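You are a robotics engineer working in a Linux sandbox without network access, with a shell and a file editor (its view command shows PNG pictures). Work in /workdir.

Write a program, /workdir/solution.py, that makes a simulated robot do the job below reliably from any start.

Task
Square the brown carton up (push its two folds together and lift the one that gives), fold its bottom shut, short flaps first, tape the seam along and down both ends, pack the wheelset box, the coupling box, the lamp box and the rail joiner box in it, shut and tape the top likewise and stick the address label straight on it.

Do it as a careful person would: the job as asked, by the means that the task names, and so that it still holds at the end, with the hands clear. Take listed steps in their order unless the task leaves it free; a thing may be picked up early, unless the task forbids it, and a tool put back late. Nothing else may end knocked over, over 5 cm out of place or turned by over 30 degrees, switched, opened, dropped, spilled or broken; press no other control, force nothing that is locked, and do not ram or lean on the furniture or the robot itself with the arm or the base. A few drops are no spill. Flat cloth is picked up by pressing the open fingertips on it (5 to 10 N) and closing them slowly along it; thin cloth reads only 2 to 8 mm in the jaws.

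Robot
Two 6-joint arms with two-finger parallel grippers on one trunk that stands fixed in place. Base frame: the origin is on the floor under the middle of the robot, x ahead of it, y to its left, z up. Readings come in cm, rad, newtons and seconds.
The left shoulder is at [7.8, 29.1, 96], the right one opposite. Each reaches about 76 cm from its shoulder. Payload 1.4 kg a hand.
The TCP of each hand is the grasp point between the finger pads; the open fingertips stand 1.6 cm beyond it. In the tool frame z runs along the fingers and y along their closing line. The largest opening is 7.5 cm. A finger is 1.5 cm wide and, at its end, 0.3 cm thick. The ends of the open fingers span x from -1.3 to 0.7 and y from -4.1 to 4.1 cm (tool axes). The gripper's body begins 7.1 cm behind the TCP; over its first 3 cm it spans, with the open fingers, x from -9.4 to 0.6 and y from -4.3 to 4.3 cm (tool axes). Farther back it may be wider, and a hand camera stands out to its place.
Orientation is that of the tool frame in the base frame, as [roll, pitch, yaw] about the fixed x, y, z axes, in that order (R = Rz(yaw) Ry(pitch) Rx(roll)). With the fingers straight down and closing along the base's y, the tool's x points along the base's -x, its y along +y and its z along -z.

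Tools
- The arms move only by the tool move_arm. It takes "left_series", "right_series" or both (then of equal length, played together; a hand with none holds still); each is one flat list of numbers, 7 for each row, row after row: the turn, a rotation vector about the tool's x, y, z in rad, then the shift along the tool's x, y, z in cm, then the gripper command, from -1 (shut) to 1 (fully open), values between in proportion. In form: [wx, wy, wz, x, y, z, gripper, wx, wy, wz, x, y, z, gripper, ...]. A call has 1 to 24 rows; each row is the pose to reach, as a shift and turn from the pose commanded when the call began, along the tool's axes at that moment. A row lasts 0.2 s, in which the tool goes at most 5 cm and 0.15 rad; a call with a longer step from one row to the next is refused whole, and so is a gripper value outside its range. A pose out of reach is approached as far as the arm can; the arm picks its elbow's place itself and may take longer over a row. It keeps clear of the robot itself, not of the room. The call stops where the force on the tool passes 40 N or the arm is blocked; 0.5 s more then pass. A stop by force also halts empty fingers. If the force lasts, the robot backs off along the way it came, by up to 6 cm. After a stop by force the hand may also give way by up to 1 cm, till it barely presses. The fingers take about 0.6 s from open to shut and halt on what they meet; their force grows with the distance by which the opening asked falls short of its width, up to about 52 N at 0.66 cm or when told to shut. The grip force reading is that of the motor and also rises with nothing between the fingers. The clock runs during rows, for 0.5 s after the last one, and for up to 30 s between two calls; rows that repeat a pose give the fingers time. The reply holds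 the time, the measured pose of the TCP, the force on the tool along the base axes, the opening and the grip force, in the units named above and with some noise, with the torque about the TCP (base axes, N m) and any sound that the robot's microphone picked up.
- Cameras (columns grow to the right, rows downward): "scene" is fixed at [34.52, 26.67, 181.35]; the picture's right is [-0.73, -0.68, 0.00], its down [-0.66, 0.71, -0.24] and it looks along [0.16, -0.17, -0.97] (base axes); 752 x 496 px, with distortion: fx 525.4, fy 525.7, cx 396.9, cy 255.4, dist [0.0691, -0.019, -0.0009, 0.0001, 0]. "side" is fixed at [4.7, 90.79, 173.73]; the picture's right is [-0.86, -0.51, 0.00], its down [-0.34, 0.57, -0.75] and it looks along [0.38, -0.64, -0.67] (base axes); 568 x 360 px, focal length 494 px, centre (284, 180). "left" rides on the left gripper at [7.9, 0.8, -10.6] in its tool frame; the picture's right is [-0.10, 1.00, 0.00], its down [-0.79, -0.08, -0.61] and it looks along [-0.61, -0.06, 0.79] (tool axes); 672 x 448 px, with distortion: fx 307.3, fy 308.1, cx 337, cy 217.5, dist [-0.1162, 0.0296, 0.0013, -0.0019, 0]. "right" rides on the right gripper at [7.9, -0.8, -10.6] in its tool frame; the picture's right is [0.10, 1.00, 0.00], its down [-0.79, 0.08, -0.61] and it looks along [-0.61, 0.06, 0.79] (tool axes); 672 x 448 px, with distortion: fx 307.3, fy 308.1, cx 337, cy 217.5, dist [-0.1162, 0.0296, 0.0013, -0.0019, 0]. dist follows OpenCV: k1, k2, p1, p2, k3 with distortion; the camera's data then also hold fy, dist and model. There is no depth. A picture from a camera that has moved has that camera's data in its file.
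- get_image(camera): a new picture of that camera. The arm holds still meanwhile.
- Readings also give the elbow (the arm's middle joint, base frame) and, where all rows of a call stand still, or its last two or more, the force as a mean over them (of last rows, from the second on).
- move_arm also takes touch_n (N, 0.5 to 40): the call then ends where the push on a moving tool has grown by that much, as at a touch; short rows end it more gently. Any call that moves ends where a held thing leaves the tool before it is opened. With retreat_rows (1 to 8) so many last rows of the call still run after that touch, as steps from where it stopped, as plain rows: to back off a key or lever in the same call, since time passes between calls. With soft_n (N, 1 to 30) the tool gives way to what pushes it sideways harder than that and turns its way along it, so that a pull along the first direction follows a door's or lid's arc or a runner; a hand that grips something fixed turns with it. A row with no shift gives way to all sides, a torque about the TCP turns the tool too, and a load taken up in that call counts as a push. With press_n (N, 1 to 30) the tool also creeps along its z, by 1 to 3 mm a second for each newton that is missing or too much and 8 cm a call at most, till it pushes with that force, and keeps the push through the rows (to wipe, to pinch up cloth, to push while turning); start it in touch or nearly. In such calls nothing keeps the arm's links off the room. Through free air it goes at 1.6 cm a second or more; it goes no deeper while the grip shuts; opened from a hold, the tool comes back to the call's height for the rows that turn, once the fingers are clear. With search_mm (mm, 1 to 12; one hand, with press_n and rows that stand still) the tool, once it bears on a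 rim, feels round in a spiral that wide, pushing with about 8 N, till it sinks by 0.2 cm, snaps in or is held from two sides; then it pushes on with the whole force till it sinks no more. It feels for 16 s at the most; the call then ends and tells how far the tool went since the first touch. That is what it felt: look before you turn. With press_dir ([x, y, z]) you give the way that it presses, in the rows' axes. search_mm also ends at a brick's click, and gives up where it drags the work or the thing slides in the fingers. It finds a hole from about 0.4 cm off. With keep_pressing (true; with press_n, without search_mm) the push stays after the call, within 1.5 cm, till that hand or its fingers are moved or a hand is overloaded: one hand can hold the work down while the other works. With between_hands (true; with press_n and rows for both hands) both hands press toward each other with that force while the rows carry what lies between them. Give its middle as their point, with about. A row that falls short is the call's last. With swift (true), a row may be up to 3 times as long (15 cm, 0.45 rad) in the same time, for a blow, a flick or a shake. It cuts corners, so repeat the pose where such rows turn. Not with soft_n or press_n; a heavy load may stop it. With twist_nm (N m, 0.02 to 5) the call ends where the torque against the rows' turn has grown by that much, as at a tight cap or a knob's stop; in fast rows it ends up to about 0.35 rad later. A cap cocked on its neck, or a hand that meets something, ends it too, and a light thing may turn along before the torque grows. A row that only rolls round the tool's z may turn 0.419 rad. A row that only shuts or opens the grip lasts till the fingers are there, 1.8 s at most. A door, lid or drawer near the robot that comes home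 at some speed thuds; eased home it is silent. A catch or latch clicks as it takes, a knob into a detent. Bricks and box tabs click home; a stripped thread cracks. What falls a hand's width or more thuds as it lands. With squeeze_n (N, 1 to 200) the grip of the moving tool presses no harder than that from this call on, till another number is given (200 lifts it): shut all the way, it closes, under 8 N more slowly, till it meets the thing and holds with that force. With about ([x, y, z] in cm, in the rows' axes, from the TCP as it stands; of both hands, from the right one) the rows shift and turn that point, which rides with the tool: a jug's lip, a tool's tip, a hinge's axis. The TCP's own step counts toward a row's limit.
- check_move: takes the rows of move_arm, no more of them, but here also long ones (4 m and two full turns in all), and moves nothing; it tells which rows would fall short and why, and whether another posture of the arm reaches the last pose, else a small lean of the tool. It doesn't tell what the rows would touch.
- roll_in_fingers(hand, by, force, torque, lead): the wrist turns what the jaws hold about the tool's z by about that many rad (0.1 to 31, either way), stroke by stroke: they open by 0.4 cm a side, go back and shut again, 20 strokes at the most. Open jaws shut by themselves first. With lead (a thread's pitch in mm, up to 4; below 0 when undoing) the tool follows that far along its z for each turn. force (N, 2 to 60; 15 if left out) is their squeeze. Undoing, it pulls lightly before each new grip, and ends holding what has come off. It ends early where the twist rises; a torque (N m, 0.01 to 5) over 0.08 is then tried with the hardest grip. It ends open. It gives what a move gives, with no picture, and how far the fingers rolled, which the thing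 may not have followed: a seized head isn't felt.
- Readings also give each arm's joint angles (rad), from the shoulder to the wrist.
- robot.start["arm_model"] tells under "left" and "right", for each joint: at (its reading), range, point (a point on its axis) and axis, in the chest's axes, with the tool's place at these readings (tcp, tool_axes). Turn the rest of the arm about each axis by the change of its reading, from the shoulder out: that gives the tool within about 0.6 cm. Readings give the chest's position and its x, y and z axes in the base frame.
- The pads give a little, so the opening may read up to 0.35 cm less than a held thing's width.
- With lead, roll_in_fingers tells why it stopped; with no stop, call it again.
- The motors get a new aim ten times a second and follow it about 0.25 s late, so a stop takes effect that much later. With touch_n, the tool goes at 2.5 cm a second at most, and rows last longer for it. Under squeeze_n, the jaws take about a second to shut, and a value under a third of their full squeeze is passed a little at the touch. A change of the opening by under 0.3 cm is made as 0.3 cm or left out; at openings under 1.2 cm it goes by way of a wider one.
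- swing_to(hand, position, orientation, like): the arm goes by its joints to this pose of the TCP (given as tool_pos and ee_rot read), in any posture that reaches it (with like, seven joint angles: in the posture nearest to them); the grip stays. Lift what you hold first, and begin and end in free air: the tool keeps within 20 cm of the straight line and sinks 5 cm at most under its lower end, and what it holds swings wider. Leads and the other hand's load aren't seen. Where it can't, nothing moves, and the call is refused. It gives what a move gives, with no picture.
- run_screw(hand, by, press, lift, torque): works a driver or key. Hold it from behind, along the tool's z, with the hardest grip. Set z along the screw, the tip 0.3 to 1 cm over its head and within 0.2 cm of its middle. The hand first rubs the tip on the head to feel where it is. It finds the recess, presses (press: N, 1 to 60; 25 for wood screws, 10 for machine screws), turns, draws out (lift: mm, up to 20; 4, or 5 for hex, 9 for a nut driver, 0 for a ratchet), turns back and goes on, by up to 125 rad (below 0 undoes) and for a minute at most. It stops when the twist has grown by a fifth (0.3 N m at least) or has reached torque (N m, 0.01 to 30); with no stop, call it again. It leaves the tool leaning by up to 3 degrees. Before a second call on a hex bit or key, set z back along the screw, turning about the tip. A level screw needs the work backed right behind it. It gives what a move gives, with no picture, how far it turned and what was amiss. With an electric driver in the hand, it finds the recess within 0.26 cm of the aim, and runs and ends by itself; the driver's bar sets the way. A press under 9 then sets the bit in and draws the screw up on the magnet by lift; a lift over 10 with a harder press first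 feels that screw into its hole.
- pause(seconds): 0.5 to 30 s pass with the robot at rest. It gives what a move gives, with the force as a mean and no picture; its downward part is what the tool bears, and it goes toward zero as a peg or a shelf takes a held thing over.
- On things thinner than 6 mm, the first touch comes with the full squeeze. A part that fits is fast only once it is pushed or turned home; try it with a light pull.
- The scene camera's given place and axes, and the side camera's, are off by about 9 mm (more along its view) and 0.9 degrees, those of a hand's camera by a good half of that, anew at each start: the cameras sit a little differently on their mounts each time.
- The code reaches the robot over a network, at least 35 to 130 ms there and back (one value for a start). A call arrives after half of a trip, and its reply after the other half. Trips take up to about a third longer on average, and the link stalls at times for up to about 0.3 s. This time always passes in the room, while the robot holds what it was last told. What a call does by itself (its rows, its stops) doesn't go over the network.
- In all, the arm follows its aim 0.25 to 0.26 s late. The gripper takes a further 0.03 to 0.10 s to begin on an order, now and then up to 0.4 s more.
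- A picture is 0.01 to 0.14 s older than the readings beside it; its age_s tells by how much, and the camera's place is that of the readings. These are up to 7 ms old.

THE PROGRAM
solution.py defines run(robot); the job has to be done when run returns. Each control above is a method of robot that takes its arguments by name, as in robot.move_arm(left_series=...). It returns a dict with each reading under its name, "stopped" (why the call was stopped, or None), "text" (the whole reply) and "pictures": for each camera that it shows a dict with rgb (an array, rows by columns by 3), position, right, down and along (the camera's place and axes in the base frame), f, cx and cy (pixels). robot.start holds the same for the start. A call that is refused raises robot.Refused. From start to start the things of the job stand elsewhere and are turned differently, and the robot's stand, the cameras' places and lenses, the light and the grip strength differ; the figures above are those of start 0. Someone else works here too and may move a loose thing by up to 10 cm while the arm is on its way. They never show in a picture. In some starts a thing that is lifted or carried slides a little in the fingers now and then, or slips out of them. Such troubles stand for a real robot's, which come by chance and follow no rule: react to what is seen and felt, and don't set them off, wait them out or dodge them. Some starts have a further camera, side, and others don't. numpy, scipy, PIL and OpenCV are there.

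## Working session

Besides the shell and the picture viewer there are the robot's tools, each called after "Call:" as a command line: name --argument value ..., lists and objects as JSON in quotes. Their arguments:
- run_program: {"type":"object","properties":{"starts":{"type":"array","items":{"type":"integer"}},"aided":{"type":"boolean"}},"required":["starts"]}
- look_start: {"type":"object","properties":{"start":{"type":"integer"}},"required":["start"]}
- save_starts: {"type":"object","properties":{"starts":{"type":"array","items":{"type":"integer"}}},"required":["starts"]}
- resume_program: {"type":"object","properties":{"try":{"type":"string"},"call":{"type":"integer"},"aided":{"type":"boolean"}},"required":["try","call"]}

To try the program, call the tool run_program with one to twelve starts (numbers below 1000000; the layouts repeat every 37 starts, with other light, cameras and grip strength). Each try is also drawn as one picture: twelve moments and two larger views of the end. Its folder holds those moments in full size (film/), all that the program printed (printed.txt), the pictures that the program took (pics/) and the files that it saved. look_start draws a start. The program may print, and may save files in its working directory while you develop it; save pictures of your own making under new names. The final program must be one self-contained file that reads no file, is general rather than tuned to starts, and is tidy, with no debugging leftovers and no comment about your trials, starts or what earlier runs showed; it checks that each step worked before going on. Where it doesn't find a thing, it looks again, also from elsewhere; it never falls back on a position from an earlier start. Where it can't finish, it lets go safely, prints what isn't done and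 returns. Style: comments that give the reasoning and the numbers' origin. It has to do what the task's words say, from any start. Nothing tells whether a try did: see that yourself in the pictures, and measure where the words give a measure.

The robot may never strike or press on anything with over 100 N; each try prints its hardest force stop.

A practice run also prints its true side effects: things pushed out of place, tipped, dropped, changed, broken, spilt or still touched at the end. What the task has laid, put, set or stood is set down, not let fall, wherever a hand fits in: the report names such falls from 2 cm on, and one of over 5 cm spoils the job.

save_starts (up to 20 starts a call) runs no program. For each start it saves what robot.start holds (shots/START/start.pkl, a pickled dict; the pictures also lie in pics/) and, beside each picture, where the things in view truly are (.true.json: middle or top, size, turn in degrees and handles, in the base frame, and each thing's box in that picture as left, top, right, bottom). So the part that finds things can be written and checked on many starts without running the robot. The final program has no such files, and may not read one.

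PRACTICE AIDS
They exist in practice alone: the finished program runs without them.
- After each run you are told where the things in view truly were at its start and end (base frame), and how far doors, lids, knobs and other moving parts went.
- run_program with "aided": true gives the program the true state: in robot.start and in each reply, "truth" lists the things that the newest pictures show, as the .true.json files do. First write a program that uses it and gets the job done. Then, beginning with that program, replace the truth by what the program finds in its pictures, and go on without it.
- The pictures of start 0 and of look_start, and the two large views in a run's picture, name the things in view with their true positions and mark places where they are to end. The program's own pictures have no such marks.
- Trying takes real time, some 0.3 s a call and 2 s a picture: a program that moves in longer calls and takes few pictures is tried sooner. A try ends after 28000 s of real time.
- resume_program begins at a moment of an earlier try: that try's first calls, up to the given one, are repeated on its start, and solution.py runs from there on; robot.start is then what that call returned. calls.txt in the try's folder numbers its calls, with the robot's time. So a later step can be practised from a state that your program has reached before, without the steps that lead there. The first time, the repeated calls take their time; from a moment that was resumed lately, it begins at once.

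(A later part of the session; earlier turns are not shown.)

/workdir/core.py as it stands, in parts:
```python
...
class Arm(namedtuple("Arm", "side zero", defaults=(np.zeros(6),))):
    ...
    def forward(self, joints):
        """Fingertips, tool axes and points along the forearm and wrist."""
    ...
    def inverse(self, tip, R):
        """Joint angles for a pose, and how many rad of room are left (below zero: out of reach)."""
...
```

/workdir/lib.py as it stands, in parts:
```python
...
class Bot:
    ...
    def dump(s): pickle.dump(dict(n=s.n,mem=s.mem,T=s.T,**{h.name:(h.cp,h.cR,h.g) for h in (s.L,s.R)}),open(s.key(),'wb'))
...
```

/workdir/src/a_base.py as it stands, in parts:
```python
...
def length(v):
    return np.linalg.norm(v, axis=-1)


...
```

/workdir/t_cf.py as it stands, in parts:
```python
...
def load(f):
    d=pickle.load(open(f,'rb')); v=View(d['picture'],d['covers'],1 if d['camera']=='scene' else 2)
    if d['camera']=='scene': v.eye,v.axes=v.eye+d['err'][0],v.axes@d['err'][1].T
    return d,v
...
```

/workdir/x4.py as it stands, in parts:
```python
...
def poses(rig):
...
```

Call:
run_program --starts '[5,20,7,22]' --aided true

```text
start 5: the program ran to its end; ended at 412 s after 186 calls; force stops 0; side effects: pk couplings is still touched; picture: runs/079_start5/film.png
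truly, at the start (base frame, cm): brown carton middle [43.0, 7.3, 80.2], turned -93.0 degrees; wheelset box middle [40.0, -22.7, 83.1], turned 0.0 degrees; brown carton inside top [39.0, 7.6, 87.6], turned -93.0 degrees; coupling box middle [39.9, -32.1, 82.6], turned 2.0 degrees; lamp box middle [50.3, -22.7, 82.8], turned -2.0 degrees; rail joiner box middle [50.0, -32.1, 82.7], turned -2.0 degrees; address label middle [62.0, -27.5, 88.9], turned -90.0 degrees; red tape gun middle [46.3, 36.6, 82.9], turned 1.0 degrees; brown carton left bottom flap middle [35.3, 11.1, 80.8], turned to 0.0 degrees (shut 90.0, open 0.0); brown carton left wall middle [43.2, 10.6, 80.8], turned to 2.0 degrees (shut 90.0, open 0.0); brown carton front bottom flap middle [34.7, 7.8, 80.2], turned to 0.0 degrees (shut 90.0, open 0.0); brown carton left top flap middle [51.0, 10.1, 80.8], turned to 0.0 degrees (shut 90.0, open 0.0); brown carton front top flap middle [51.2, 6.8, 80.2], turned to 0.0 degrees (shut 90.0, open 0.0); spares board middle [51.0, -27.5, 80.7], turned -90.0 degrees; brown carton back bottom flap middle [33.9, -6.6, 81.1], turned to 0.0 degrees (shut 90.0, open 0.0); brown carton back wall middle [42.1, -7.1, 81.1], turned to 178.0 degrees (shut 90.0, open 0.0)
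truly, at the end (base frame, cm): brown carton middle [43.0, 7.3, 80.2], turned -93.0 degrees; wheelset box middle [57.8, 23.7, 82.0], turned -110.0 degrees; brown carton inside top [39.0, 7.6, 87.6], turned -93.0 degrees; coupling box middle [56.4, 4.0, 104.6], turned 26.0 degrees; lamp box middle [50.3, -22.7, 82.8], turned -2.0 degrees; rail joiner box middle [50.0, -32.1, 82.7], turned -2.0 degrees; address label middle [62.0, -27.5, 88.9], turned -90.0 degrees; brown carton left wall middle [43.2, 10.6, 80.8], turned to 2.0 degrees (shut 90.0, open 0.0); brown carton left top flap middle [51.0, 10.1, 80.8], turned to 0.0 degrees (shut 90.0, open 0.0); brown carton left bottom flap middle [35.3, 11.1, 80.8], turned to 0.3 degrees (shut 90.0, open 0.0); brown carton front top flap middle [51.2, 6.8, 80.2], turned to 0.0 degrees (shut 90.0, open 0.0); brown carton front bottom flap middle [34.7, 7.8, 80.2], turned to 0.1 degrees (shut 90.0, open 0.0); leaflet middle [71.9, 5.7, 93.3], turned -85.0 degrees; brown carton back wall middle [42.1, -7.1, 81.1], turned to 178.0 degrees (shut 90.0, open 0.0); brown carton back top flap middle [50.4, -7.6, 81.1], turned to 0.0 degrees (shut 90.0, open 0.0); brown carton back bottom flap middle [33.9, -6.6, 81.1], turned to 0.1 degrees (shut 90.0, open 0.0)
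truly, parts that move: brown carton left bottom flap turns from 90 (shut) to 0 (open) degrees: 0 at the start, 0 to 0.3 on the way, 0.3 at the end; brown carton left wall turns from 90 (shut) to 0 (open) degrees: 2 at the start, 2 to 2 on the way, 2 at the end; brown carton front bottom flap turns from 90 (shut) to 0 (open) degrees: 0 at the start, 0 to 0.1 on the way, 0.1 at the end; brown carton left top flap turns from 90 (shut) to 0 (open) degrees: 0 at the start, 0 to 0 on the way, 0 at the end; brown carton front top flap turns from 90 (shut) to 0 (open) degrees: 0 at the start, 0 to 0 on the way, 0 at the end; brown carton back bottom flap turns from 90 (shut) to 0 (open) degrees: 0 at the start, 0 to 0.1 on the way, 0.1 at the end; brown carton back wall turns from 90 (shut) to 0 (open) degrees: 178 at the start, 178 to 178 on the way, 178 at the end; brown carton back top flap turns from 90 (shut) to 0 (open) degrees: 0 at the start, 0 to 0 on the way, 0 at the end
right z err -0.59
wheelset box 3.86
left z err 0.22
wheelset box 3.9
right z err -0.50
coupling box 4.1
   !! 159 ['heard: thud', 'stopped in row 20 (left hand): the held thing left the tool; the commanded pose is now the measured one']
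18 a move was stopped: stopped in row 20 (left hand): the held thing left the tool;

start 20: the program ran to its end; ended at 425 s after 192 calls; force stops 0; side effects: pk wheels is still touched; pk couplings is still touched; picture: runs/079_start20/film.png
truly, at the start (base frame, cm): brown carton middle [45.2, 13.0, 80.2], turned -92.0 degrees; wheelset box middle [46.0, -22.9, 83.1], turned -3.0 degrees; brown carton inside top [41.2, 13.1, 87.6], turned -92.0 degrees; coupling box middle [45.4, -32.3, 82.6], turned -1.0 degrees; lamp box middle [56.3, -23.4, 82.8], turned -5.0 degrees; rail joiner box middle [55.5, -32.8, 82.7], turned -5.0 degrees; address label middle [67.7, -28.8, 88.9], turned -93.0 degrees; brown carton left bottom flap middle [37.4, 16.5, 80.8], turned to 0.0 degrees (shut 90.0, open 0.0); brown carton front bottom flap middle [36.9, 13.3, 80.2], turned to 0.0 degrees (shut 90.0, open 0.0); brown carton left wall middle [45.3, 16.2, 80.8], turned to 2.0 degrees (shut 90.0, open 0.0); red tape gun middle [51.0, 36.2, 82.9], turned 4.0 degrees; brown carton left top flap middle [53.1, 16.0, 80.8], turned to 0.0 degrees (shut 90.0, open 0.0); brown carton front top flap middle [53.4, 12.7, 80.2], turned to 0.0 degrees (shut 90.0, open 0.0); brown carton back bottom flap middle [36.4, -1.2, 81.1], turned to 0.0 degrees (shut 90.0, open 0.0); brown carton back wall middle [44.6, -1.5, 81.1], turned to 178.0 degrees (shut 90.0, open 0.0); brown carton right bottom flap middle [36.7, -4.5, 80.4], turned to -0.0 degrees (shut 90.0, open 0.0)
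truly, at the end (base frame, cm): brown carton middle [45.2, 13.0, 80.2], turned -92.0 degrees; wheelset box middle [45.4, 12.8, 95.3], turned 4.0 degrees; brown carton inside top [41.2, 13.1, 87.6], turned -92.0 degrees; coupling box middle [55.3, 4.4, 106.5], turned 30.0 degrees; lamp box middle [56.3, -23.4, 82.8], turned -5.0 degrees; rail joiner box middle [55.5, -32.8, 82.7], turned -5.0 degrees; address label middle [67.7, -28.8, 88.9], turned -93.0 degrees; brown carton left wall middle [45.3, 16.2, 80.8], turned to 2.0 degrees (shut 90.0, open 0.0); brown carton left bottom flap middle [37.4, 16.5, 80.8], turned to 0.2 degrees (shut 90.0, open 0.0); brown carton front bottom flap middle [36.9, 13.3, 80.2], turned to 0.1 degrees (shut 90.0, open 0.0); brown carton left top flap middle [53.2, 16.0, 80.8], turned to 0.0 degrees (shut 90.0, open 0.0); brown carton front top flap middle [53.4, 12.7, 80.2], turned to 0.0 degrees (shut 90.0, open 0.0); brown carton back wall middle [44.7, -1.5, 81.1], turned to 178.0 degrees (shut 90.0, open 0.0); brown carton back bottom flap middle [36.4, -1.2, 81.0], turned to 0.4 degrees (shut 90.0, open 0.0); brown carton back top flap middle [52.9, -1.8, 81.1], turned to 0.0 degrees (shut 90.0, open 0.0); leaflet middle [75.2, 6.0, 93.3], turned -88.0 degrees
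truly, parts that move: brown carton left bottom flap turns from 90 (shut) to 0 (open) degrees: 0 at the start, 0 to 0.2 on the way, 0.2 at the end; brown carton front bottom flap turns from 90 (shut) to 0 (open) degrees: 0 at the start, 0 to 0.1 on the way, 0.1 at the end; brown carton left wall turns from 90 (shut) to 0 (open) degrees: 2 at the start, 2 to 2 on the way, 2 at the end; brown carton left top flap turns from 90 (shut) to 0 (open) degrees: 0 at the start, 0 to 0 on the way, 0 at the end; brown carton front top flap turns from 90 (shut) to 0 (open) degrees: 0 at the start, 0 to 0 on the way, 0 at the end; brown carton back bottom flap turns from 90 (shut) to 0 (open) degrees: 0 at the start, 0 to 0.4 on the way, 0.4 at the end; brown carton back wall turns from 90 (shut) to 0 (open) degrees: 178 at the start, 178 to 178 on the way, 178 at the end; brown carton right bottom flap turns from 90 (shut) to 0 (open) degrees: -0 at the start, -0 to -0 on the way, -0 at the end
right z err 0.15
wheelset box 3.85
left z err 0.30
wheelset box 3.89
right z err 0.34
coupling box 4.07

start 7: the program crashed; ended at 183 s after 115 calls; force stops 0; side effects: pk couplings is still touched; picture: runs/079_start7/film.png
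truly, at the start (base frame, cm): brown carton middle [52.4, 20.8, 80.2], turned -105.0 degrees; wheelset box middle [51.7, -17.9, 83.1], turned 0.0 degrees; brown carton inside top [48.6, 21.8, 87.6], turned -105.0 degrees; coupling box middle [51.6, -27.3, 82.6], turned 2.0 degrees; lamp box middle [62.0, -17.9, 82.8], turned -2.0 degrees; rail joiner box middle [61.7, -27.3, 82.7], turned -2.0 degrees; address label middle [73.7, -22.6, 88.9], turned -90.0 degrees; brown carton back bottom flap middle [40.7, 9.0, 81.1], turned to 0.0 degrees (shut 90.0, open 0.0); brown carton right bottom flap middle [40.2, 5.7, 80.4], turned to -0.0 degrees (shut 90.0, open 0.0); brown carton front bottom flap middle [44.4, 23.0, 80.2], turned to 0.0 degrees (shut 90.0, open 0.0); brown carton left bottom flap middle [45.7, 26.0, 80.8], turned to 0.0 degrees (shut 90.0, open 0.0); brown carton back wall middle [48.7, 6.8, 81.1], turned to 178.0 degrees (shut 90.0, open 0.0); brown carton right wall middle [47.8, 3.6, 80.4], turned to 2.0 degrees (shut 90.0, open 0.0); brown carton left wall middle [53.3, 24.0, 80.8], turned to 2.0 degrees (shut 90.0, open 0.0); brown carton back top flap middle [56.6, 4.7, 81.1], turned to 0.0 degrees (shut 90.0, open 0.0); brown carton right top flap middle [55.4, 1.6, 80.4], turned to -0.0 degrees (shut 90.0, open 0.0)
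truly, at the end (base frame, cm): brown carton middle [52.5, 20.8, 80.2], turned -105.0 degrees; wheelset box middle [52.8, -23.4, 83.1], turned -7.0 degrees; brown carton inside top [48.6, 21.9, 87.6], turned -105.0 degrees; coupling box middle [28.4, 54.8, 100.6], turned 44.0 degrees; lamp box middle [62.0, -17.9, 82.8], turned -2.0 degrees; rail joiner box middle [61.7, -27.3, 82.7], turned -2.0 degrees; address label middle [73.7, -22.6, 88.9], turned -90.0 degrees; spares board middle [62.7, -22.7, 80.7], turned -90.0 degrees; brown carton right top flap middle [55.4, 1.7, 80.4], turned to 0.0 degrees (shut 90.0, open 0.0); brown carton right wall middle [47.8, 3.7, 80.4], turned to 2.0 degrees (shut 90.0, open 0.0); brown carton back top flap middle [56.7, 4.7, 81.1], turned to 0.0 degrees (shut 90.0, open 0.0); brown carton back wall middle [48.7, 6.9, 81.1], turned to 178.0 degrees (shut 90.0, open 0.0); label feeder middle [76.3, -22.6, 85.1], turned -90.0 degrees; brown carton back bottom flap middle [40.7, 9.0, 81.1], turned to 0.0 degrees (shut 90.0, open 0.0); red tape gun middle [55.9, 41.9, 82.9], turned -3.0 degrees; brown carton front top flap middle [60.4, 18.7, 80.2], turned to 0.0 degrees (shut 90.0, open 0.0)
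truly, parts that move: brown carton back bottom flap turns from 90 (shut) to 0 (open) degrees: 0 at the start, 0 to 0 on the way, 0 at the end; brown carton right bottom flap turns from 90 (shut) to 0 (open) degrees: -0 at the start, -0 to -0 on the way, 0 at the end; brown carton front bottom flap turns from 90 (shut) to 0 (open) degrees: 0 at the start, 0 to 0 on the way, 0 at the end; brown carton left bottom flap turns from 90 (shut) to 0 (open) degrees: 0 at the start, 0 to 0 on the way, 0 at the end; brown carton back wall turns from 90 (shut) to 0 (open) degrees: 178 at the start, 178 to 178 on the way, 178 at the end; brown carton right wall turns from 90 (shut) to 0 (open) degrees: 2 at the start, 2 to 2 on the way, 2 at the end; brown carton left wall turns from 90 (shut) to 0 (open) degrees: 2 at the start, 2 to 2 on the way, 2 at the end; brown carton back top flap turns from 90 (shut) to 0 (open) degrees: 0 at the start, 0 to 0 on the way, 0 at the end
right z err 0.11
coupling box 4.08
left z err 0.26
coupling box 4.08
Traceback (most recent call last):
  File "/workdir/x4.py", line 61, in run
    grab(L,names[0],aim(fold_angle(pl(names[0]).yaw,180)-0,12)); job.rest(L); job.look(); grab(Rh,names[1],aim(pl(names[1]).yaw,28))
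                                                                                          ~~~~^^^^^^^^^^^^^^^^^^^^^^^^^^^^^^^^^^^^^^
  File "/workdir/x4.py", line 57, in grab
    rig.travel({h:Goal(top+5*Z,R,gap=0)}); dz=rig.feel({h:Goal(top,R,-3*Z,0)},before=2.2,beyond=2.5); print(h.name,'z err %.2f'%dz)
                                              ~~~~~~~~^^^^^^^^^^^^^^^^^^^^^^^^^^^^^^^^^^^^^^^^^^^^^^
  File "/workdir/core.py", line 504, in feel
    raise Snag("nothing was felt where it should be")
core.Snag: nothing was felt where it should be

start 22: the program ran to its end; ended at 415 s after 188 calls; force stops 0; side effects: pk wheels is still touched; pk couplings is still touched; picture: runs/079_start22/film.png
truly, at the start (base frame, cm): brown carton middle [48.1, 21.7, 80.2], turned -108.0 degrees; wheelset box middle [47.7, -13.0, 83.1], turned -1.0 degrees; brown carton inside top [44.4, 22.9, 87.6], turned -108.0 degrees; coupling box middle [47.5, -22.4, 82.6], turned 1.0 degrees; lamp box middle [58.0, -13.1, 82.8], turned -3.0 degrees; rail joiner box middle [57.6, -22.5, 82.7], turned -3.0 degrees; address label middle [69.6, -18.1, 88.9], turned -91.0 degrees; brown carton back bottom flap middle [35.8, 10.5, 81.1], turned to 0.0 degrees (shut 90.0, open 0.0); brown carton right bottom flap middle [35.1, 7.3, 80.4], turned to -0.0 degrees (shut 90.0, open 0.0); brown carton front bottom flap middle [40.3, 24.3, 80.2], turned to 0.0 degrees (shut 90.0, open 0.0); brown carton left bottom flap middle [41.7, 27.2, 80.8], turned to 0.0 degrees (shut 90.0, open 0.0); brown carton back wall middle [43.6, 7.9, 81.1], turned to 178.0 degrees (shut 90.0, open 0.0); brown carton right wall middle [42.6, 4.8, 80.4], turned to 2.0 degrees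 (shut 90.0, open 0.0); brown carton left wall middle [49.2, 24.8, 80.8], turned to 2.0 degrees (shut 90.0, open 0.0); brown carton back top flap middle [51.4, 5.3, 81.1], turned to 0.0 degrees (shut 90.0, open 0.0); brown carton right top flap middle [50.0, 2.3, 80.4], turned to -0.0 degrees (shut 90.0, open 0.0)
truly, at the end (base frame, cm): brown carton middle [48.2, 21.7, 80.2], turned -109.0 degrees; wheelset box middle [56.9, 5.2, 104.3], turned 27.0 degrees; brown carton inside top [44.4, 23.0, 87.6], turned -109.0 degrees; coupling box middle [45.2, 13.1, 95.3], turned -1.0 degrees; lamp box middle [58.0, -13.1, 82.8], turned -3.0 degrees; rail joiner box middle [57.6, -22.5, 82.7], turned -3.0 degrees; address label middle [69.6, -18.1, 88.9], turned -91.0 degrees; brown carton back wall middle [43.6, 8.0, 81.1], turned to 178.0 degrees (shut 90.0, open 0.0); brown carton back bottom flap middle [35.7, 10.6, 81.1], turned to 0.0 degrees (shut 90.0, open 0.0); brown carton back top flap middle [51.4, 5.4, 81.1], turned to 0.0 degrees (shut 90.0, open 0.0); brown carton front bottom flap middle [40.3, 24.3, 80.2], turned to 0.0 degrees (shut 90.0, open 0.0); brown carton left wall middle [49.2, 24.8, 80.8], turned to 2.0 degrees (shut 90.0, open 0.0); brown carton front top flap middle [56.0, 19.1, 80.2], turned to 0.0 degrees (shut 90.0, open 0.0); brown carton left bottom flap middle [41.7, 27.3, 80.8], turned to 0.0 degrees (shut 90.0, open 0.0); brown carton left top flap middle [56.7, 22.3, 80.8], turned to 0.0 degrees (shut 90.0, open 0.0); leaflet middle [81.5, 15.2, 93.3], turned -95.0 degrees
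truly, parts that move: brown carton back bottom flap turns from 90 (shut) to 0 (open) degrees: 0 at the start, 0 to 0 on the way, 0 at the end; brown carton right bottom flap turns from 90 (shut) to 0 (open) degrees: -0 at the start, -0 to -0 on the way, -0 at the end; brown carton front bottom flap turns from 90 (shut) to 0 (open) degrees: 0 at the start, 0 to 0 on the way, 0 at the end; brown carton left bottom flap turns from 90 (shut) to 0 (open) degrees: 0 at the start, 0 to 0 on the way, 0 at the end; brown carton back wall turns from 90 (shut) to 0 (open) degrees: 178 at the start, 178 to 178 on the way, 178 at the end; brown carton right wall turns from 90 (shut) to 0 (open) degrees: 2 at the start, 2 to 2 on the way, 2 at the end; brown carton left wall turns from 90 (shut) to 0 (open) degrees: 2 at the start, 2 to 2 on the way, 2 at the end; brown carton back top flap turns from 90 (shut) to 0 (open) degrees: 0 at the start, 0 to 0 on the way, 0 at the end
right z err -0.55
coupling box 4.15
left z err 0.13
coupling box 4.09
right z err -0.59
wheelset box 3.94
```

```bash
cd /workdir && cat > t_gt.py <<'E'
import sys,pickle; from dev import *
from scipy.optimize import least_squares
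np.set_printoptions(precision=2,suppress=True,linewidth=200)
def gt(run,nm):
    data,held=pickle.load(open(f'runs/{run}/poses.pkl','rb')); n=held[0]['names'][nm=='right']; out=[]
    for d in held:
        t=d['truth'].get(n)
        if t and d['hands'][nm][2]>1: out.append((d['k'],d['joints'][nm],vec(*t['centre']),t))
    return out
def torque(arm,q):
    "gravity torques of a plausible arm, N cm"
    J=np.vstack([q,q+1e-4*np.eye(6)]); tip,R,links=arm.forward(J)
    U=8*(tip+R@vec(-2.5,0,-13))[:,2]+4*links[:,5,2]+4*links[:,4,2]+6*links[:,2,2]+8*links[:,0,2]
    return -(U[1:]-U[0])/1e-4
if __name__=='__main__':
  for run in sys.argv[1:]:
    for nm,side in(('left',1),('right',-1)):
        G=gt(run,nm); arm=Arm(side); Q=np.array([g[1] for g in G]); P=np.array([g[2] for g in G]); TQ=np.array([torque(arm,q) for q in Q])
        def model(x,kind):
            dq=np.radians(x[3:9])+0*Q
            if 's' in kind: dq=dq+np.radians(x[9:15])*TQ/vec(1,800,500,150,100,20)
            if 'b' in kind: dq=dq+np.radians(x[15:21])*np.tanh(TQ/vec(1,30,30,10,10,3))
            if 'd' in kind: dq=dq+np.radians(x[21:27])*np.sign(np.diff(Q,axis=0,prepend=Q[:1]))
            if 'g' in kind: dq=dq+np.radians(x[27:33])*(Q-Q.mean(0))
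            t,R,_=arm.forward(Q+dq); return t+R@x[:3]+(x[33:36] if 'o' in kind else 0)-P
        print(run,nm,len(G))
        for kind in('','s','b','d','g','o','sb','sbd'):
            x=least_squares(lambda x:np.r_[model(x,kind).ravel()/.1,x[3:]/3],np.zeros(36),loss='soft_l1').x; r=length(model(x,kind))
            print('  %-4s rms %.2f max %.2f'%(kind,np.sqrt((r**2).mean()),r.max()),'box',x[:3],'dq',x[3:9],*[k+str(x[a:a+6]) for k,a in(('s',9),('b',15),('d',21),('g',27),('o',33)) if k in kind])
E
python3 t_gt.py 079_start20 079_start22 079_start5
```

```text
079_start20 left 33
       rms 0.34 max 0.60 box [-0.38  0.15 -0.33] dq [ 0.04 -1.62  2.15 -2.33 -0.49  0.  ]
  s    rms 0.24 max 0.53 box [-0.32  0.18 -0.28] dq [-0.04 -3.08  2.75 -2.44 -0.76  0.  ] s[-0.    1.31 -0.27 -0.75  2.47 -0.38]
  b    rms 0.32 max 0.59 box [-0.27  0.16 -0.25] dq [-0.04 -0.98  1.22 -2.54 -0.74  0.  ] b[-0.   -0.98  1.22 -0.15  0.68  0.1 ]
  d    rms 0.31 max 0.58 box [-0.38  0.16 -0.35] dq [ 0.12 -1.63  2.19 -2.38 -0.23 -0.  ] d[ 0.09  0.13 -0.08  0.02  0.06 -0.07]
  g    rms 0.11 max 0.24 box [-0.28  0.18 -0.18] dq [ 0.03 -2.06  2.52 -2.75 -0.27 -0.  ] g[ 1.22  1.03 -0.31 -0.04  0.29 -0.66]
  o    rms 0.09 max 0.19 box [-0.31  0.16 -0.06] dq [ 0.05 -0.19  0.58 -2.71 -0.19  0.  ] o[-0.95 -0.02  0.25]
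  sb   rms 0.24 max 0.53 box [-0.3   0.17 -0.28] dq [-0.03 -1.52  1.45 -2.54 -0.76  0.  ] s[ 0.    1.28 -0.44 -0.73  2.27 -2.21] b[-0.   -1.52  1.45  0.07  0.07  1.32]
  sbd  rms 0.22 max 0.45 box [-0.31  0.16 -0.36] dq [-0.03 -1.37  1.29 -2.37 -0.77  0.  ] s[ 0.    1.25 -0.31 -1.2   2.05 -1.75] b[ 0.   -1.37  1.29  0.17 -0.    1.3 ] d[ 0.13 -0.03 -0.02 -0.01  0.21  0.29]
079_start20 right 33
       rms 0.18 max 0.40 box [-0.48  0.   -0.52] dq [-0.56 -0.41  0.61 -0.67 -0.65 -0.  ]
  s    rms 0.12 max 0.30 box [-0.48  0.01 -0.42] dq [-0.55 -1.44  1.35 -0.84 -0.68  0.  ] s[ 0.    0.75 -0.44  0.12  0.64 -0.37]
  b    rms 0.18 max 0.40 box [-0.47 -0.   -0.52] dq [-0.55 -0.22  0.32 -0.57 -0.6   0.  ] b[ 0.   -0.22  0.32 -0.16  0.09  0.1 ]
  d    rms 0.15 max 0.32 box [-0.5   0.02 -0.54] dq [-0.56 -0.39  0.62 -0.67 -0.63  0.  ] d[-0.01  0.11 -0.04  0.03  0.08 -0.02]
  g    rms 0.11 max 0.21 box [-0.48  0.01 -0.38] dq [-0.48 -0.84  0.95 -0.8  -0.66 -0.  ] g[ 0.46  0.7  -0.07 -0.1   0.06 -0.15]
  o    rms 0.10 max 0.21 box [-0.48  0.01 -0.37] dq [-0.26  0.51  0.1  -1.02 -0.77 -0.  ] o[-0.52  0.02  0.4 ]
  sb   rms 0.12 max 0.31 box [-0.46  0.02 -0.41] dq [-0.54 -0.76  0.74 -0.9  -0.67  0.  ] s[ 0.    0.77 -0.52  0.29 -0.02 -1.29] b[-0.   -0.76  0.74 -0.05  0.23  0.69]
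  sbd  rms 0.12 max 0.32 box [-0.47  0.02 -0.44] dq [-0.57 -0.71  0.69 -0.89 -0.7  -0.  ] s[-0.    0.75 -0.45  0.25  0.29 -1.56] b[ 0.   -0.71  0.69 -0.06  0.14  0.81] d[-0.   -0.02 -0.03  0.01  0.06  0.  ]
079_start22 left 33
       rms 0.13 max 0.23 box [-0.39  0.31 -0.8 ] dq [ 1.29  0.32 -0.22  0.29  1.99 -0.  ]
  s    rms 0.13 max 0.22 box [-0.39  0.31 -0.79] dq [ 1.29  0.19 -0.43  0.28  1.97  0.  ] s[-0.    0.11  0.24 -0.23 -0.26  1.37]
  b    rms 0.13 max 0.23 box [-0.4   0.31 -0.81] dq [ 1.3   0.17 -0.11  0.33  2.   -0.  ] b[-0.    0.17 -0.11 -0.07 -0.04  0.04]
  d    rms 0.13 max 0.23 box [-0.4   0.31 -0.79] dq [ 1.3   0.28 -0.18  0.25  1.99 -0.  ] d[-0.06  0.02  0.02 -0.01 -0.05  0.03]
  g    rms 0.13 max 0.24 box [-0.39  0.31 -0.85] dq [ 1.3   0.45 -0.3   0.25  1.96 -0.  ] g[-0.08  0.08  0.1   0.18  0.11 -0.23]
  o    rms 0.09 max 0.15 box [-0.39  0.31 -0.8 ] dq [ 0.82  0.42 -0.18  0.3   2.09  0.  ] o[-0.01 -0.38  0.1 ]
  sb   rms 0.13 max 0.22 box [-0.39  0.31 -0.79] dq [ 1.29  0.07 -0.24  0.27  1.97 -0.  ] s[-0.    0.13  0.32 -0.27 -0.5   2.51] b[-0.    0.07 -0.24  0.    0.07 -0.64]
  sbd  rms 0.12 max 0.22 box [-0.4   0.31 -0.77] dq [ 1.28  0.05 -0.19  0.27  1.92 -0.  ] s[-0.    0.12  0.26 -0.21 -0.16  2.19] b[ 0.    0.05 -0.19 -0.05  0.07 -0.57] d[-0.06  0.02  0.02 -0.03 -0.04  0.01]
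079_start22 right 33
       rms 0.45 max 0.85 box [ 0.   -0.09  0.42] dq [-0.24  2.31 -2.39  3.3  -1.78  0.  ]
  s    rms 0.33 max 0.69 box [ 0.04 -0.16  0.58] dq [-0.18  2.87 -5.12  3.03 -1.6  -0.  ] s[ 0.   -0.74  2.2   1.59 -0.26  3.76]
  b    rms 0.42 max 0.80 box [-0.03 -0.05  0.39] dq [-0.32  1.25 -1.33  2.72 -2.08 -0.  ] b[ 0.    1.25 -1.33  0.62 -0.64  2.2 ]
  d    rms 0.35 max 0.72 box [-0.02 -0.11  0.4 ] dq [-0.36  2.36 -2.37  3.19 -1.82 -0.  ] d[-0.28 -0.21  0.08 -0.1  -0.14  0.23]
  g    rms 0.19 max 0.50 box [-0.06 -0.12  0.18] dq [-0.52  2.92 -2.97  3.54 -2.05 -0.  ] g[-1.97 -1.02  0.37 -0.08 -0.56 -0.25]
  o    rms 0.13 max 0.26 box [-0.09 -0.14  0.15] dq [-0.61  0.55  0.23  3.54 -1.53  0.  ] o[1.42 0.34 0.13]
  sb   rms 0.33 max 0.67 box [ 0.06 -0.15  0.56] dq [-0.2   1.5  -2.54  2.89 -1.64  0.  ] s[-0.   -0.8   2.09  1.47  0.12  2.38] b[ 0.    1.5  -2.54  0.17 -0.08  1.12]
  sbd  rms 0.26 max 0.58 box [-0.03 -0.15  0.45] dq [-0.34  1.53 -2.37  2.92 -1.83 -0.  ] s[ 0.   -0.8   1.93  1.76 -1.22  2.43] b[ 0.    1.53 -2.37 -0.09  0.14 -0.66] d[-0.29 -0.03  0.01  0.14 -0.26 -0.14]
079_start5 left 19
       rms 0.32 max 0.54 box [-0.44 -0.1   0.4 ] dq [-0.71 -1.43  1.48 -1.33 -1.84  0.  ]
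  s    rms 0.24 max 0.51 box [-0.38 -0.07  0.28] dq [-0.38 -2.9   1.99 -1.65 -1.11  0.  ] s[-0.    1.48 -0.05 -1.22  0.82 -0.02]
  b    rms 0.31 max 0.52 box [-0.42 -0.09  0.41] dq [-0.7  -0.77  0.81 -1.26 -1.87 -0.  ] b[ 0.   -0.77  0.81 -0.27  0.19 -0.06]
  d    rms 0.27 max 0.53 box [-0.4  -0.08  0.37] dq [-0.48 -1.66  1.8  -1.7  -1.16  0.  ] d[ 0.01  0.16 -0.06  0.09 -0.31 -0.01]
  g    rms 0.11 max 0.22 box [-0.3  -0.07  0.43] dq [-0.17 -2.09  2.32 -2.4  -0.18  0.  ] g[ 1.57  1.59 -0.    0.25  0.4  -0.52]
  o    rms 0.10 max 0.18 box [-0.31 -0.07  0.56] dq [ 0.1   0.11 -0.16 -2.45 -0.19 -0.  ] o[-1.19  0.24  0.16]
  sb   rms 0.24 max 0.50 box [-0.35 -0.07  0.28] dq [-0.38 -1.45  1.07 -1.84 -1.12  0.  ] s[-0.    1.46 -0.2  -1.36  0.68 -0.06] b[ 0.   -1.45  1.07  0.23  0.13  0.1 ]
  sbd  rms 0.21 max 0.49 box [-0.4  -0.06  0.27] dq [-0.49 -1.42  1.02 -1.47 -1.3   0.  ] s[ 0.    1.64 -0.35 -1.41  0.18 -1.09] b[ 0.   -1.41  1.02  0.18 -0.17  0.77] d[ 0.09 -0.1  -0.04  0.03 -0.09  0.68]
079_start5 right 32
       rms 0.38 max 0.70 box [-0.38  0.07  0.03] dq [ 1.2   2.09 -1.66  2.92  1.03  0.  ]
  s    rms 0.29 max 0.52 box [-0.39  0.04  0.15] dq [ 1.25  2.46 -4.09  2.71  0.98  0.  ] s[-0.   -0.48  2.01  1.41 -0.84  1.53]
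  b    rms 0.36 max 0.76 box [-0.48  0.1  -0.02] dq [ 1.16  1.16 -0.94  2.58  0.73 -0.  ] b[-0.    1.16 -0.94  0.57 -0.78  0.27]
  d    rms 0.33 max 0.74 box [-0.4   0.06 -0.07] dq [ 1.08  2.24 -1.74  2.87  0.83 -0.  ] d[-0.15 -0.16  0.02 -0.17  0.15 -0.36]
  g    rms 0.28 max 0.55 box [-0.45  0.06 -0.17] dq [ 0.98  2.58 -2.15  3.36  0.75  0.  ] g[-1.11 -0.92 -0.   -0.39  0.24  0.11]
  o    rms 0.22 max 0.40 box [-0.47  0.04 -0.05] dq [ 0.33  1.18  0.59  2.89  1.23 -0.  ] o[ 1.28 -0.21  0.58]
  sb   rms 0.29 max 0.55 box [-0.41  0.04  0.13] dq [ 1.24  1.29 -2.1   2.71  0.94 -0.  ] s[ 0.   -0.53  2.07  1.16  0.23  2.17] b[-0.    1.29 -2.1   0.16 -0.36 -0.45]
  sbd  rms 0.27 max 0.41 box [-0.44  0.05  0.01] dq [ 1.16  1.33 -2.15  2.47  0.87  0.  ] s[-0.   -0.5   2.23  1.66  0.06  1.17] b[-0.    1.33 -2.15  0.08 -0.26 -0.52] d[-0.15 -0.06 -0.1   0.12  0.03 -0.39]
```

```bash
cd /workdir && cat > t_gt2.py <<'E'
from t_gt import *
F={}
for run in('079_start20','079_start22','079_start5'):
    for nm,side in(('left',1),('right',-1)):
        G=gt(run,nm); arm=Arm(side); Q=np.array([g[1] for g in G]); P=np.array([g[2] for g in G]); TQ=np.array([torque(arm,q) for q in Q])
        for kind in('','sb'):
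            def model(x):
                dq=np.radians(x[3:9])+0*Q
                if kind: dq=dq+np.radians(x[12:18])*TQ/vec(1,800,500,150,100,20)+np.radians(x[18:24])*np.tanh(TQ/vec(1,30,30,10,10,3))
                t,R,_=arm.forward(Q+dq); return t+R@x[:3]+x[9:12]-P
            x=least_squares(lambda x:np.r_[model(x).ravel()/.1,x[3:12]/3,x[12:]/.5],np.zeros(24),loss='soft_l1').x
            if kind: print('     rms %.2f'%np.sqrt((length(model(x))**2).mean()),'s',x[12:18],'b',x[18:],'dq',x[3:9])
            else:
                F[run,nm]=x[:12]; out=[]
                for p,R in((vec(39.75,30*side,86.9),aim(0,0)),(vec(45,10*side,86.9),aim(0,0)),(vec(35,30*side,95),aim(0,0))):
                    q=arm.inverse(p,R)[0]; t,R2,_=arm.forward(q+np.radians(x[3:9])); out.append(t-1.6*R2[:,2]+x[9:12]-p+1.6*R[:,2])
                print(run,nm,'rms %.2f'%np.sqrt((length(model(x))**2).mean()),*out)
                if run=='079_start5' and nm=='right': print(model(x).T)
pickle.dump(F,open('gt.pkl','wb'))
E
python3 t_gt2.py
```

```text
079_start20 left rms 0.09 [-0.1  -0.1  -0.04] [-0.15 -0.49  0.01] [-0.07 -0.1  -0.06]
     rms 0.08 s [-0.    0.13  0.3   0.14 -0.08  0.03] b [ 0.   -0.01  0.01  0.12  0.03  0.21] dq [-0.01 -0.3   0.23 -2.83 -0.18 -0.  ]
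079_start20 right rms 0.10 [-0.21 -0.05  0.01] [-0.23  0.13 -0.1 ] [-0.13 -0.07  0.05]
     rms 0.09 s [ 0.    0.27  0.04  0.39 -0.03  0.01] b [-0.   -0.    0.   -0.04  0.12  0.15] dq [-0.25 -0.14  0.13 -1.09 -0.74 -0.  ]
079_start22 left rms 0.09 [-0.09 -0.25 -0.04] [-0.14 -0.34 -0.18] [-0.05 -0.19  0.  ]
     rms 0.09 s [-0.    0.14  0.07  0.18 -0.07  0.1 ] b [-0.    0.01 -0.01  0.13  0.12  0.1 ] dq [ 0.76  0.23 -0.21  0.16  2.06  0.  ]
079_start22 right rms 0.13 [-0.25  0.24  0.09] [-0.09 -0.35 -0.09] [-0.14  0.19  0.13]
     rms 0.11 s [ 0.    0.44  0.09  0.34 -0.03  0.12] b [ 0.   -0.01  0.01  0.23  0.24  0.55] dq [-0.6  -0.45  0.33  3.2  -1.46  0.  ]
079_start5 left rms 0.10 [-0.09  0.13 -0.02] [-0.27 -0.33 -0.01] [-0.09  0.14 -0.  ]
     rms 0.09 s [0.   0.02 0.1  0.15 0.01 0.08] b [-0.    0.   -0.01  0.15  0.17  0.3 ] dq [ 0.01  0.14 -0.29 -2.67 -0.22 -0.  ]
079_start5 right rms 0.22 [-0.4  -0.04  0.02] [-0.22 -0.78 -0.18] [-0.18 -0.02  0.11]
[[ 0.15  0.01  0.1   0.03  0.18 -0.01  0.01  0.19 -0.03  0.11  0.09 -0.28 -0.15  0.01 -0.01 -0.12 -0.01  0.06 -0.05 -0.04 -0.07 -0.04 -0.11  0.06  0.06 -0.21 -0.03 -0.02  0.03 -0.07 -0.01  0.09]
 [ 0.12  0.05  0.05  0.03 -0.11 -0.   -0.05 -0.03  0.    0.13  0.36  0.06  0.09 -0.07 -0.13 -0.01  0.   -0.13 -0.1  -0.15  0.02 -0.09  0.08 -0.1   0.14 -0.02 -0.06  0.    0.01 -0.08  0.12  0.06]
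 [-0.2  -0.17 -0.24 -0.18 -0.23 -0.2  -0.38 -0.24 -0.04 -0.19 -0.14  0.26  0.1  -0.01 -0.03  0.03  0.19  0.11  0.04  0.15  0.26 -0.    0.12  0.    0.14 -0.06  0.25  0.19  0.18  0.11  0.01 -0.05]]
     rms 0.22 s [-0.   -0.09  0.23  0.15 -0.01  0.07] b [0.   0.03 0.01 0.14 0.09 0.17] dq [0.41 1.34 0.23 2.67 1.25 0.  ]
```

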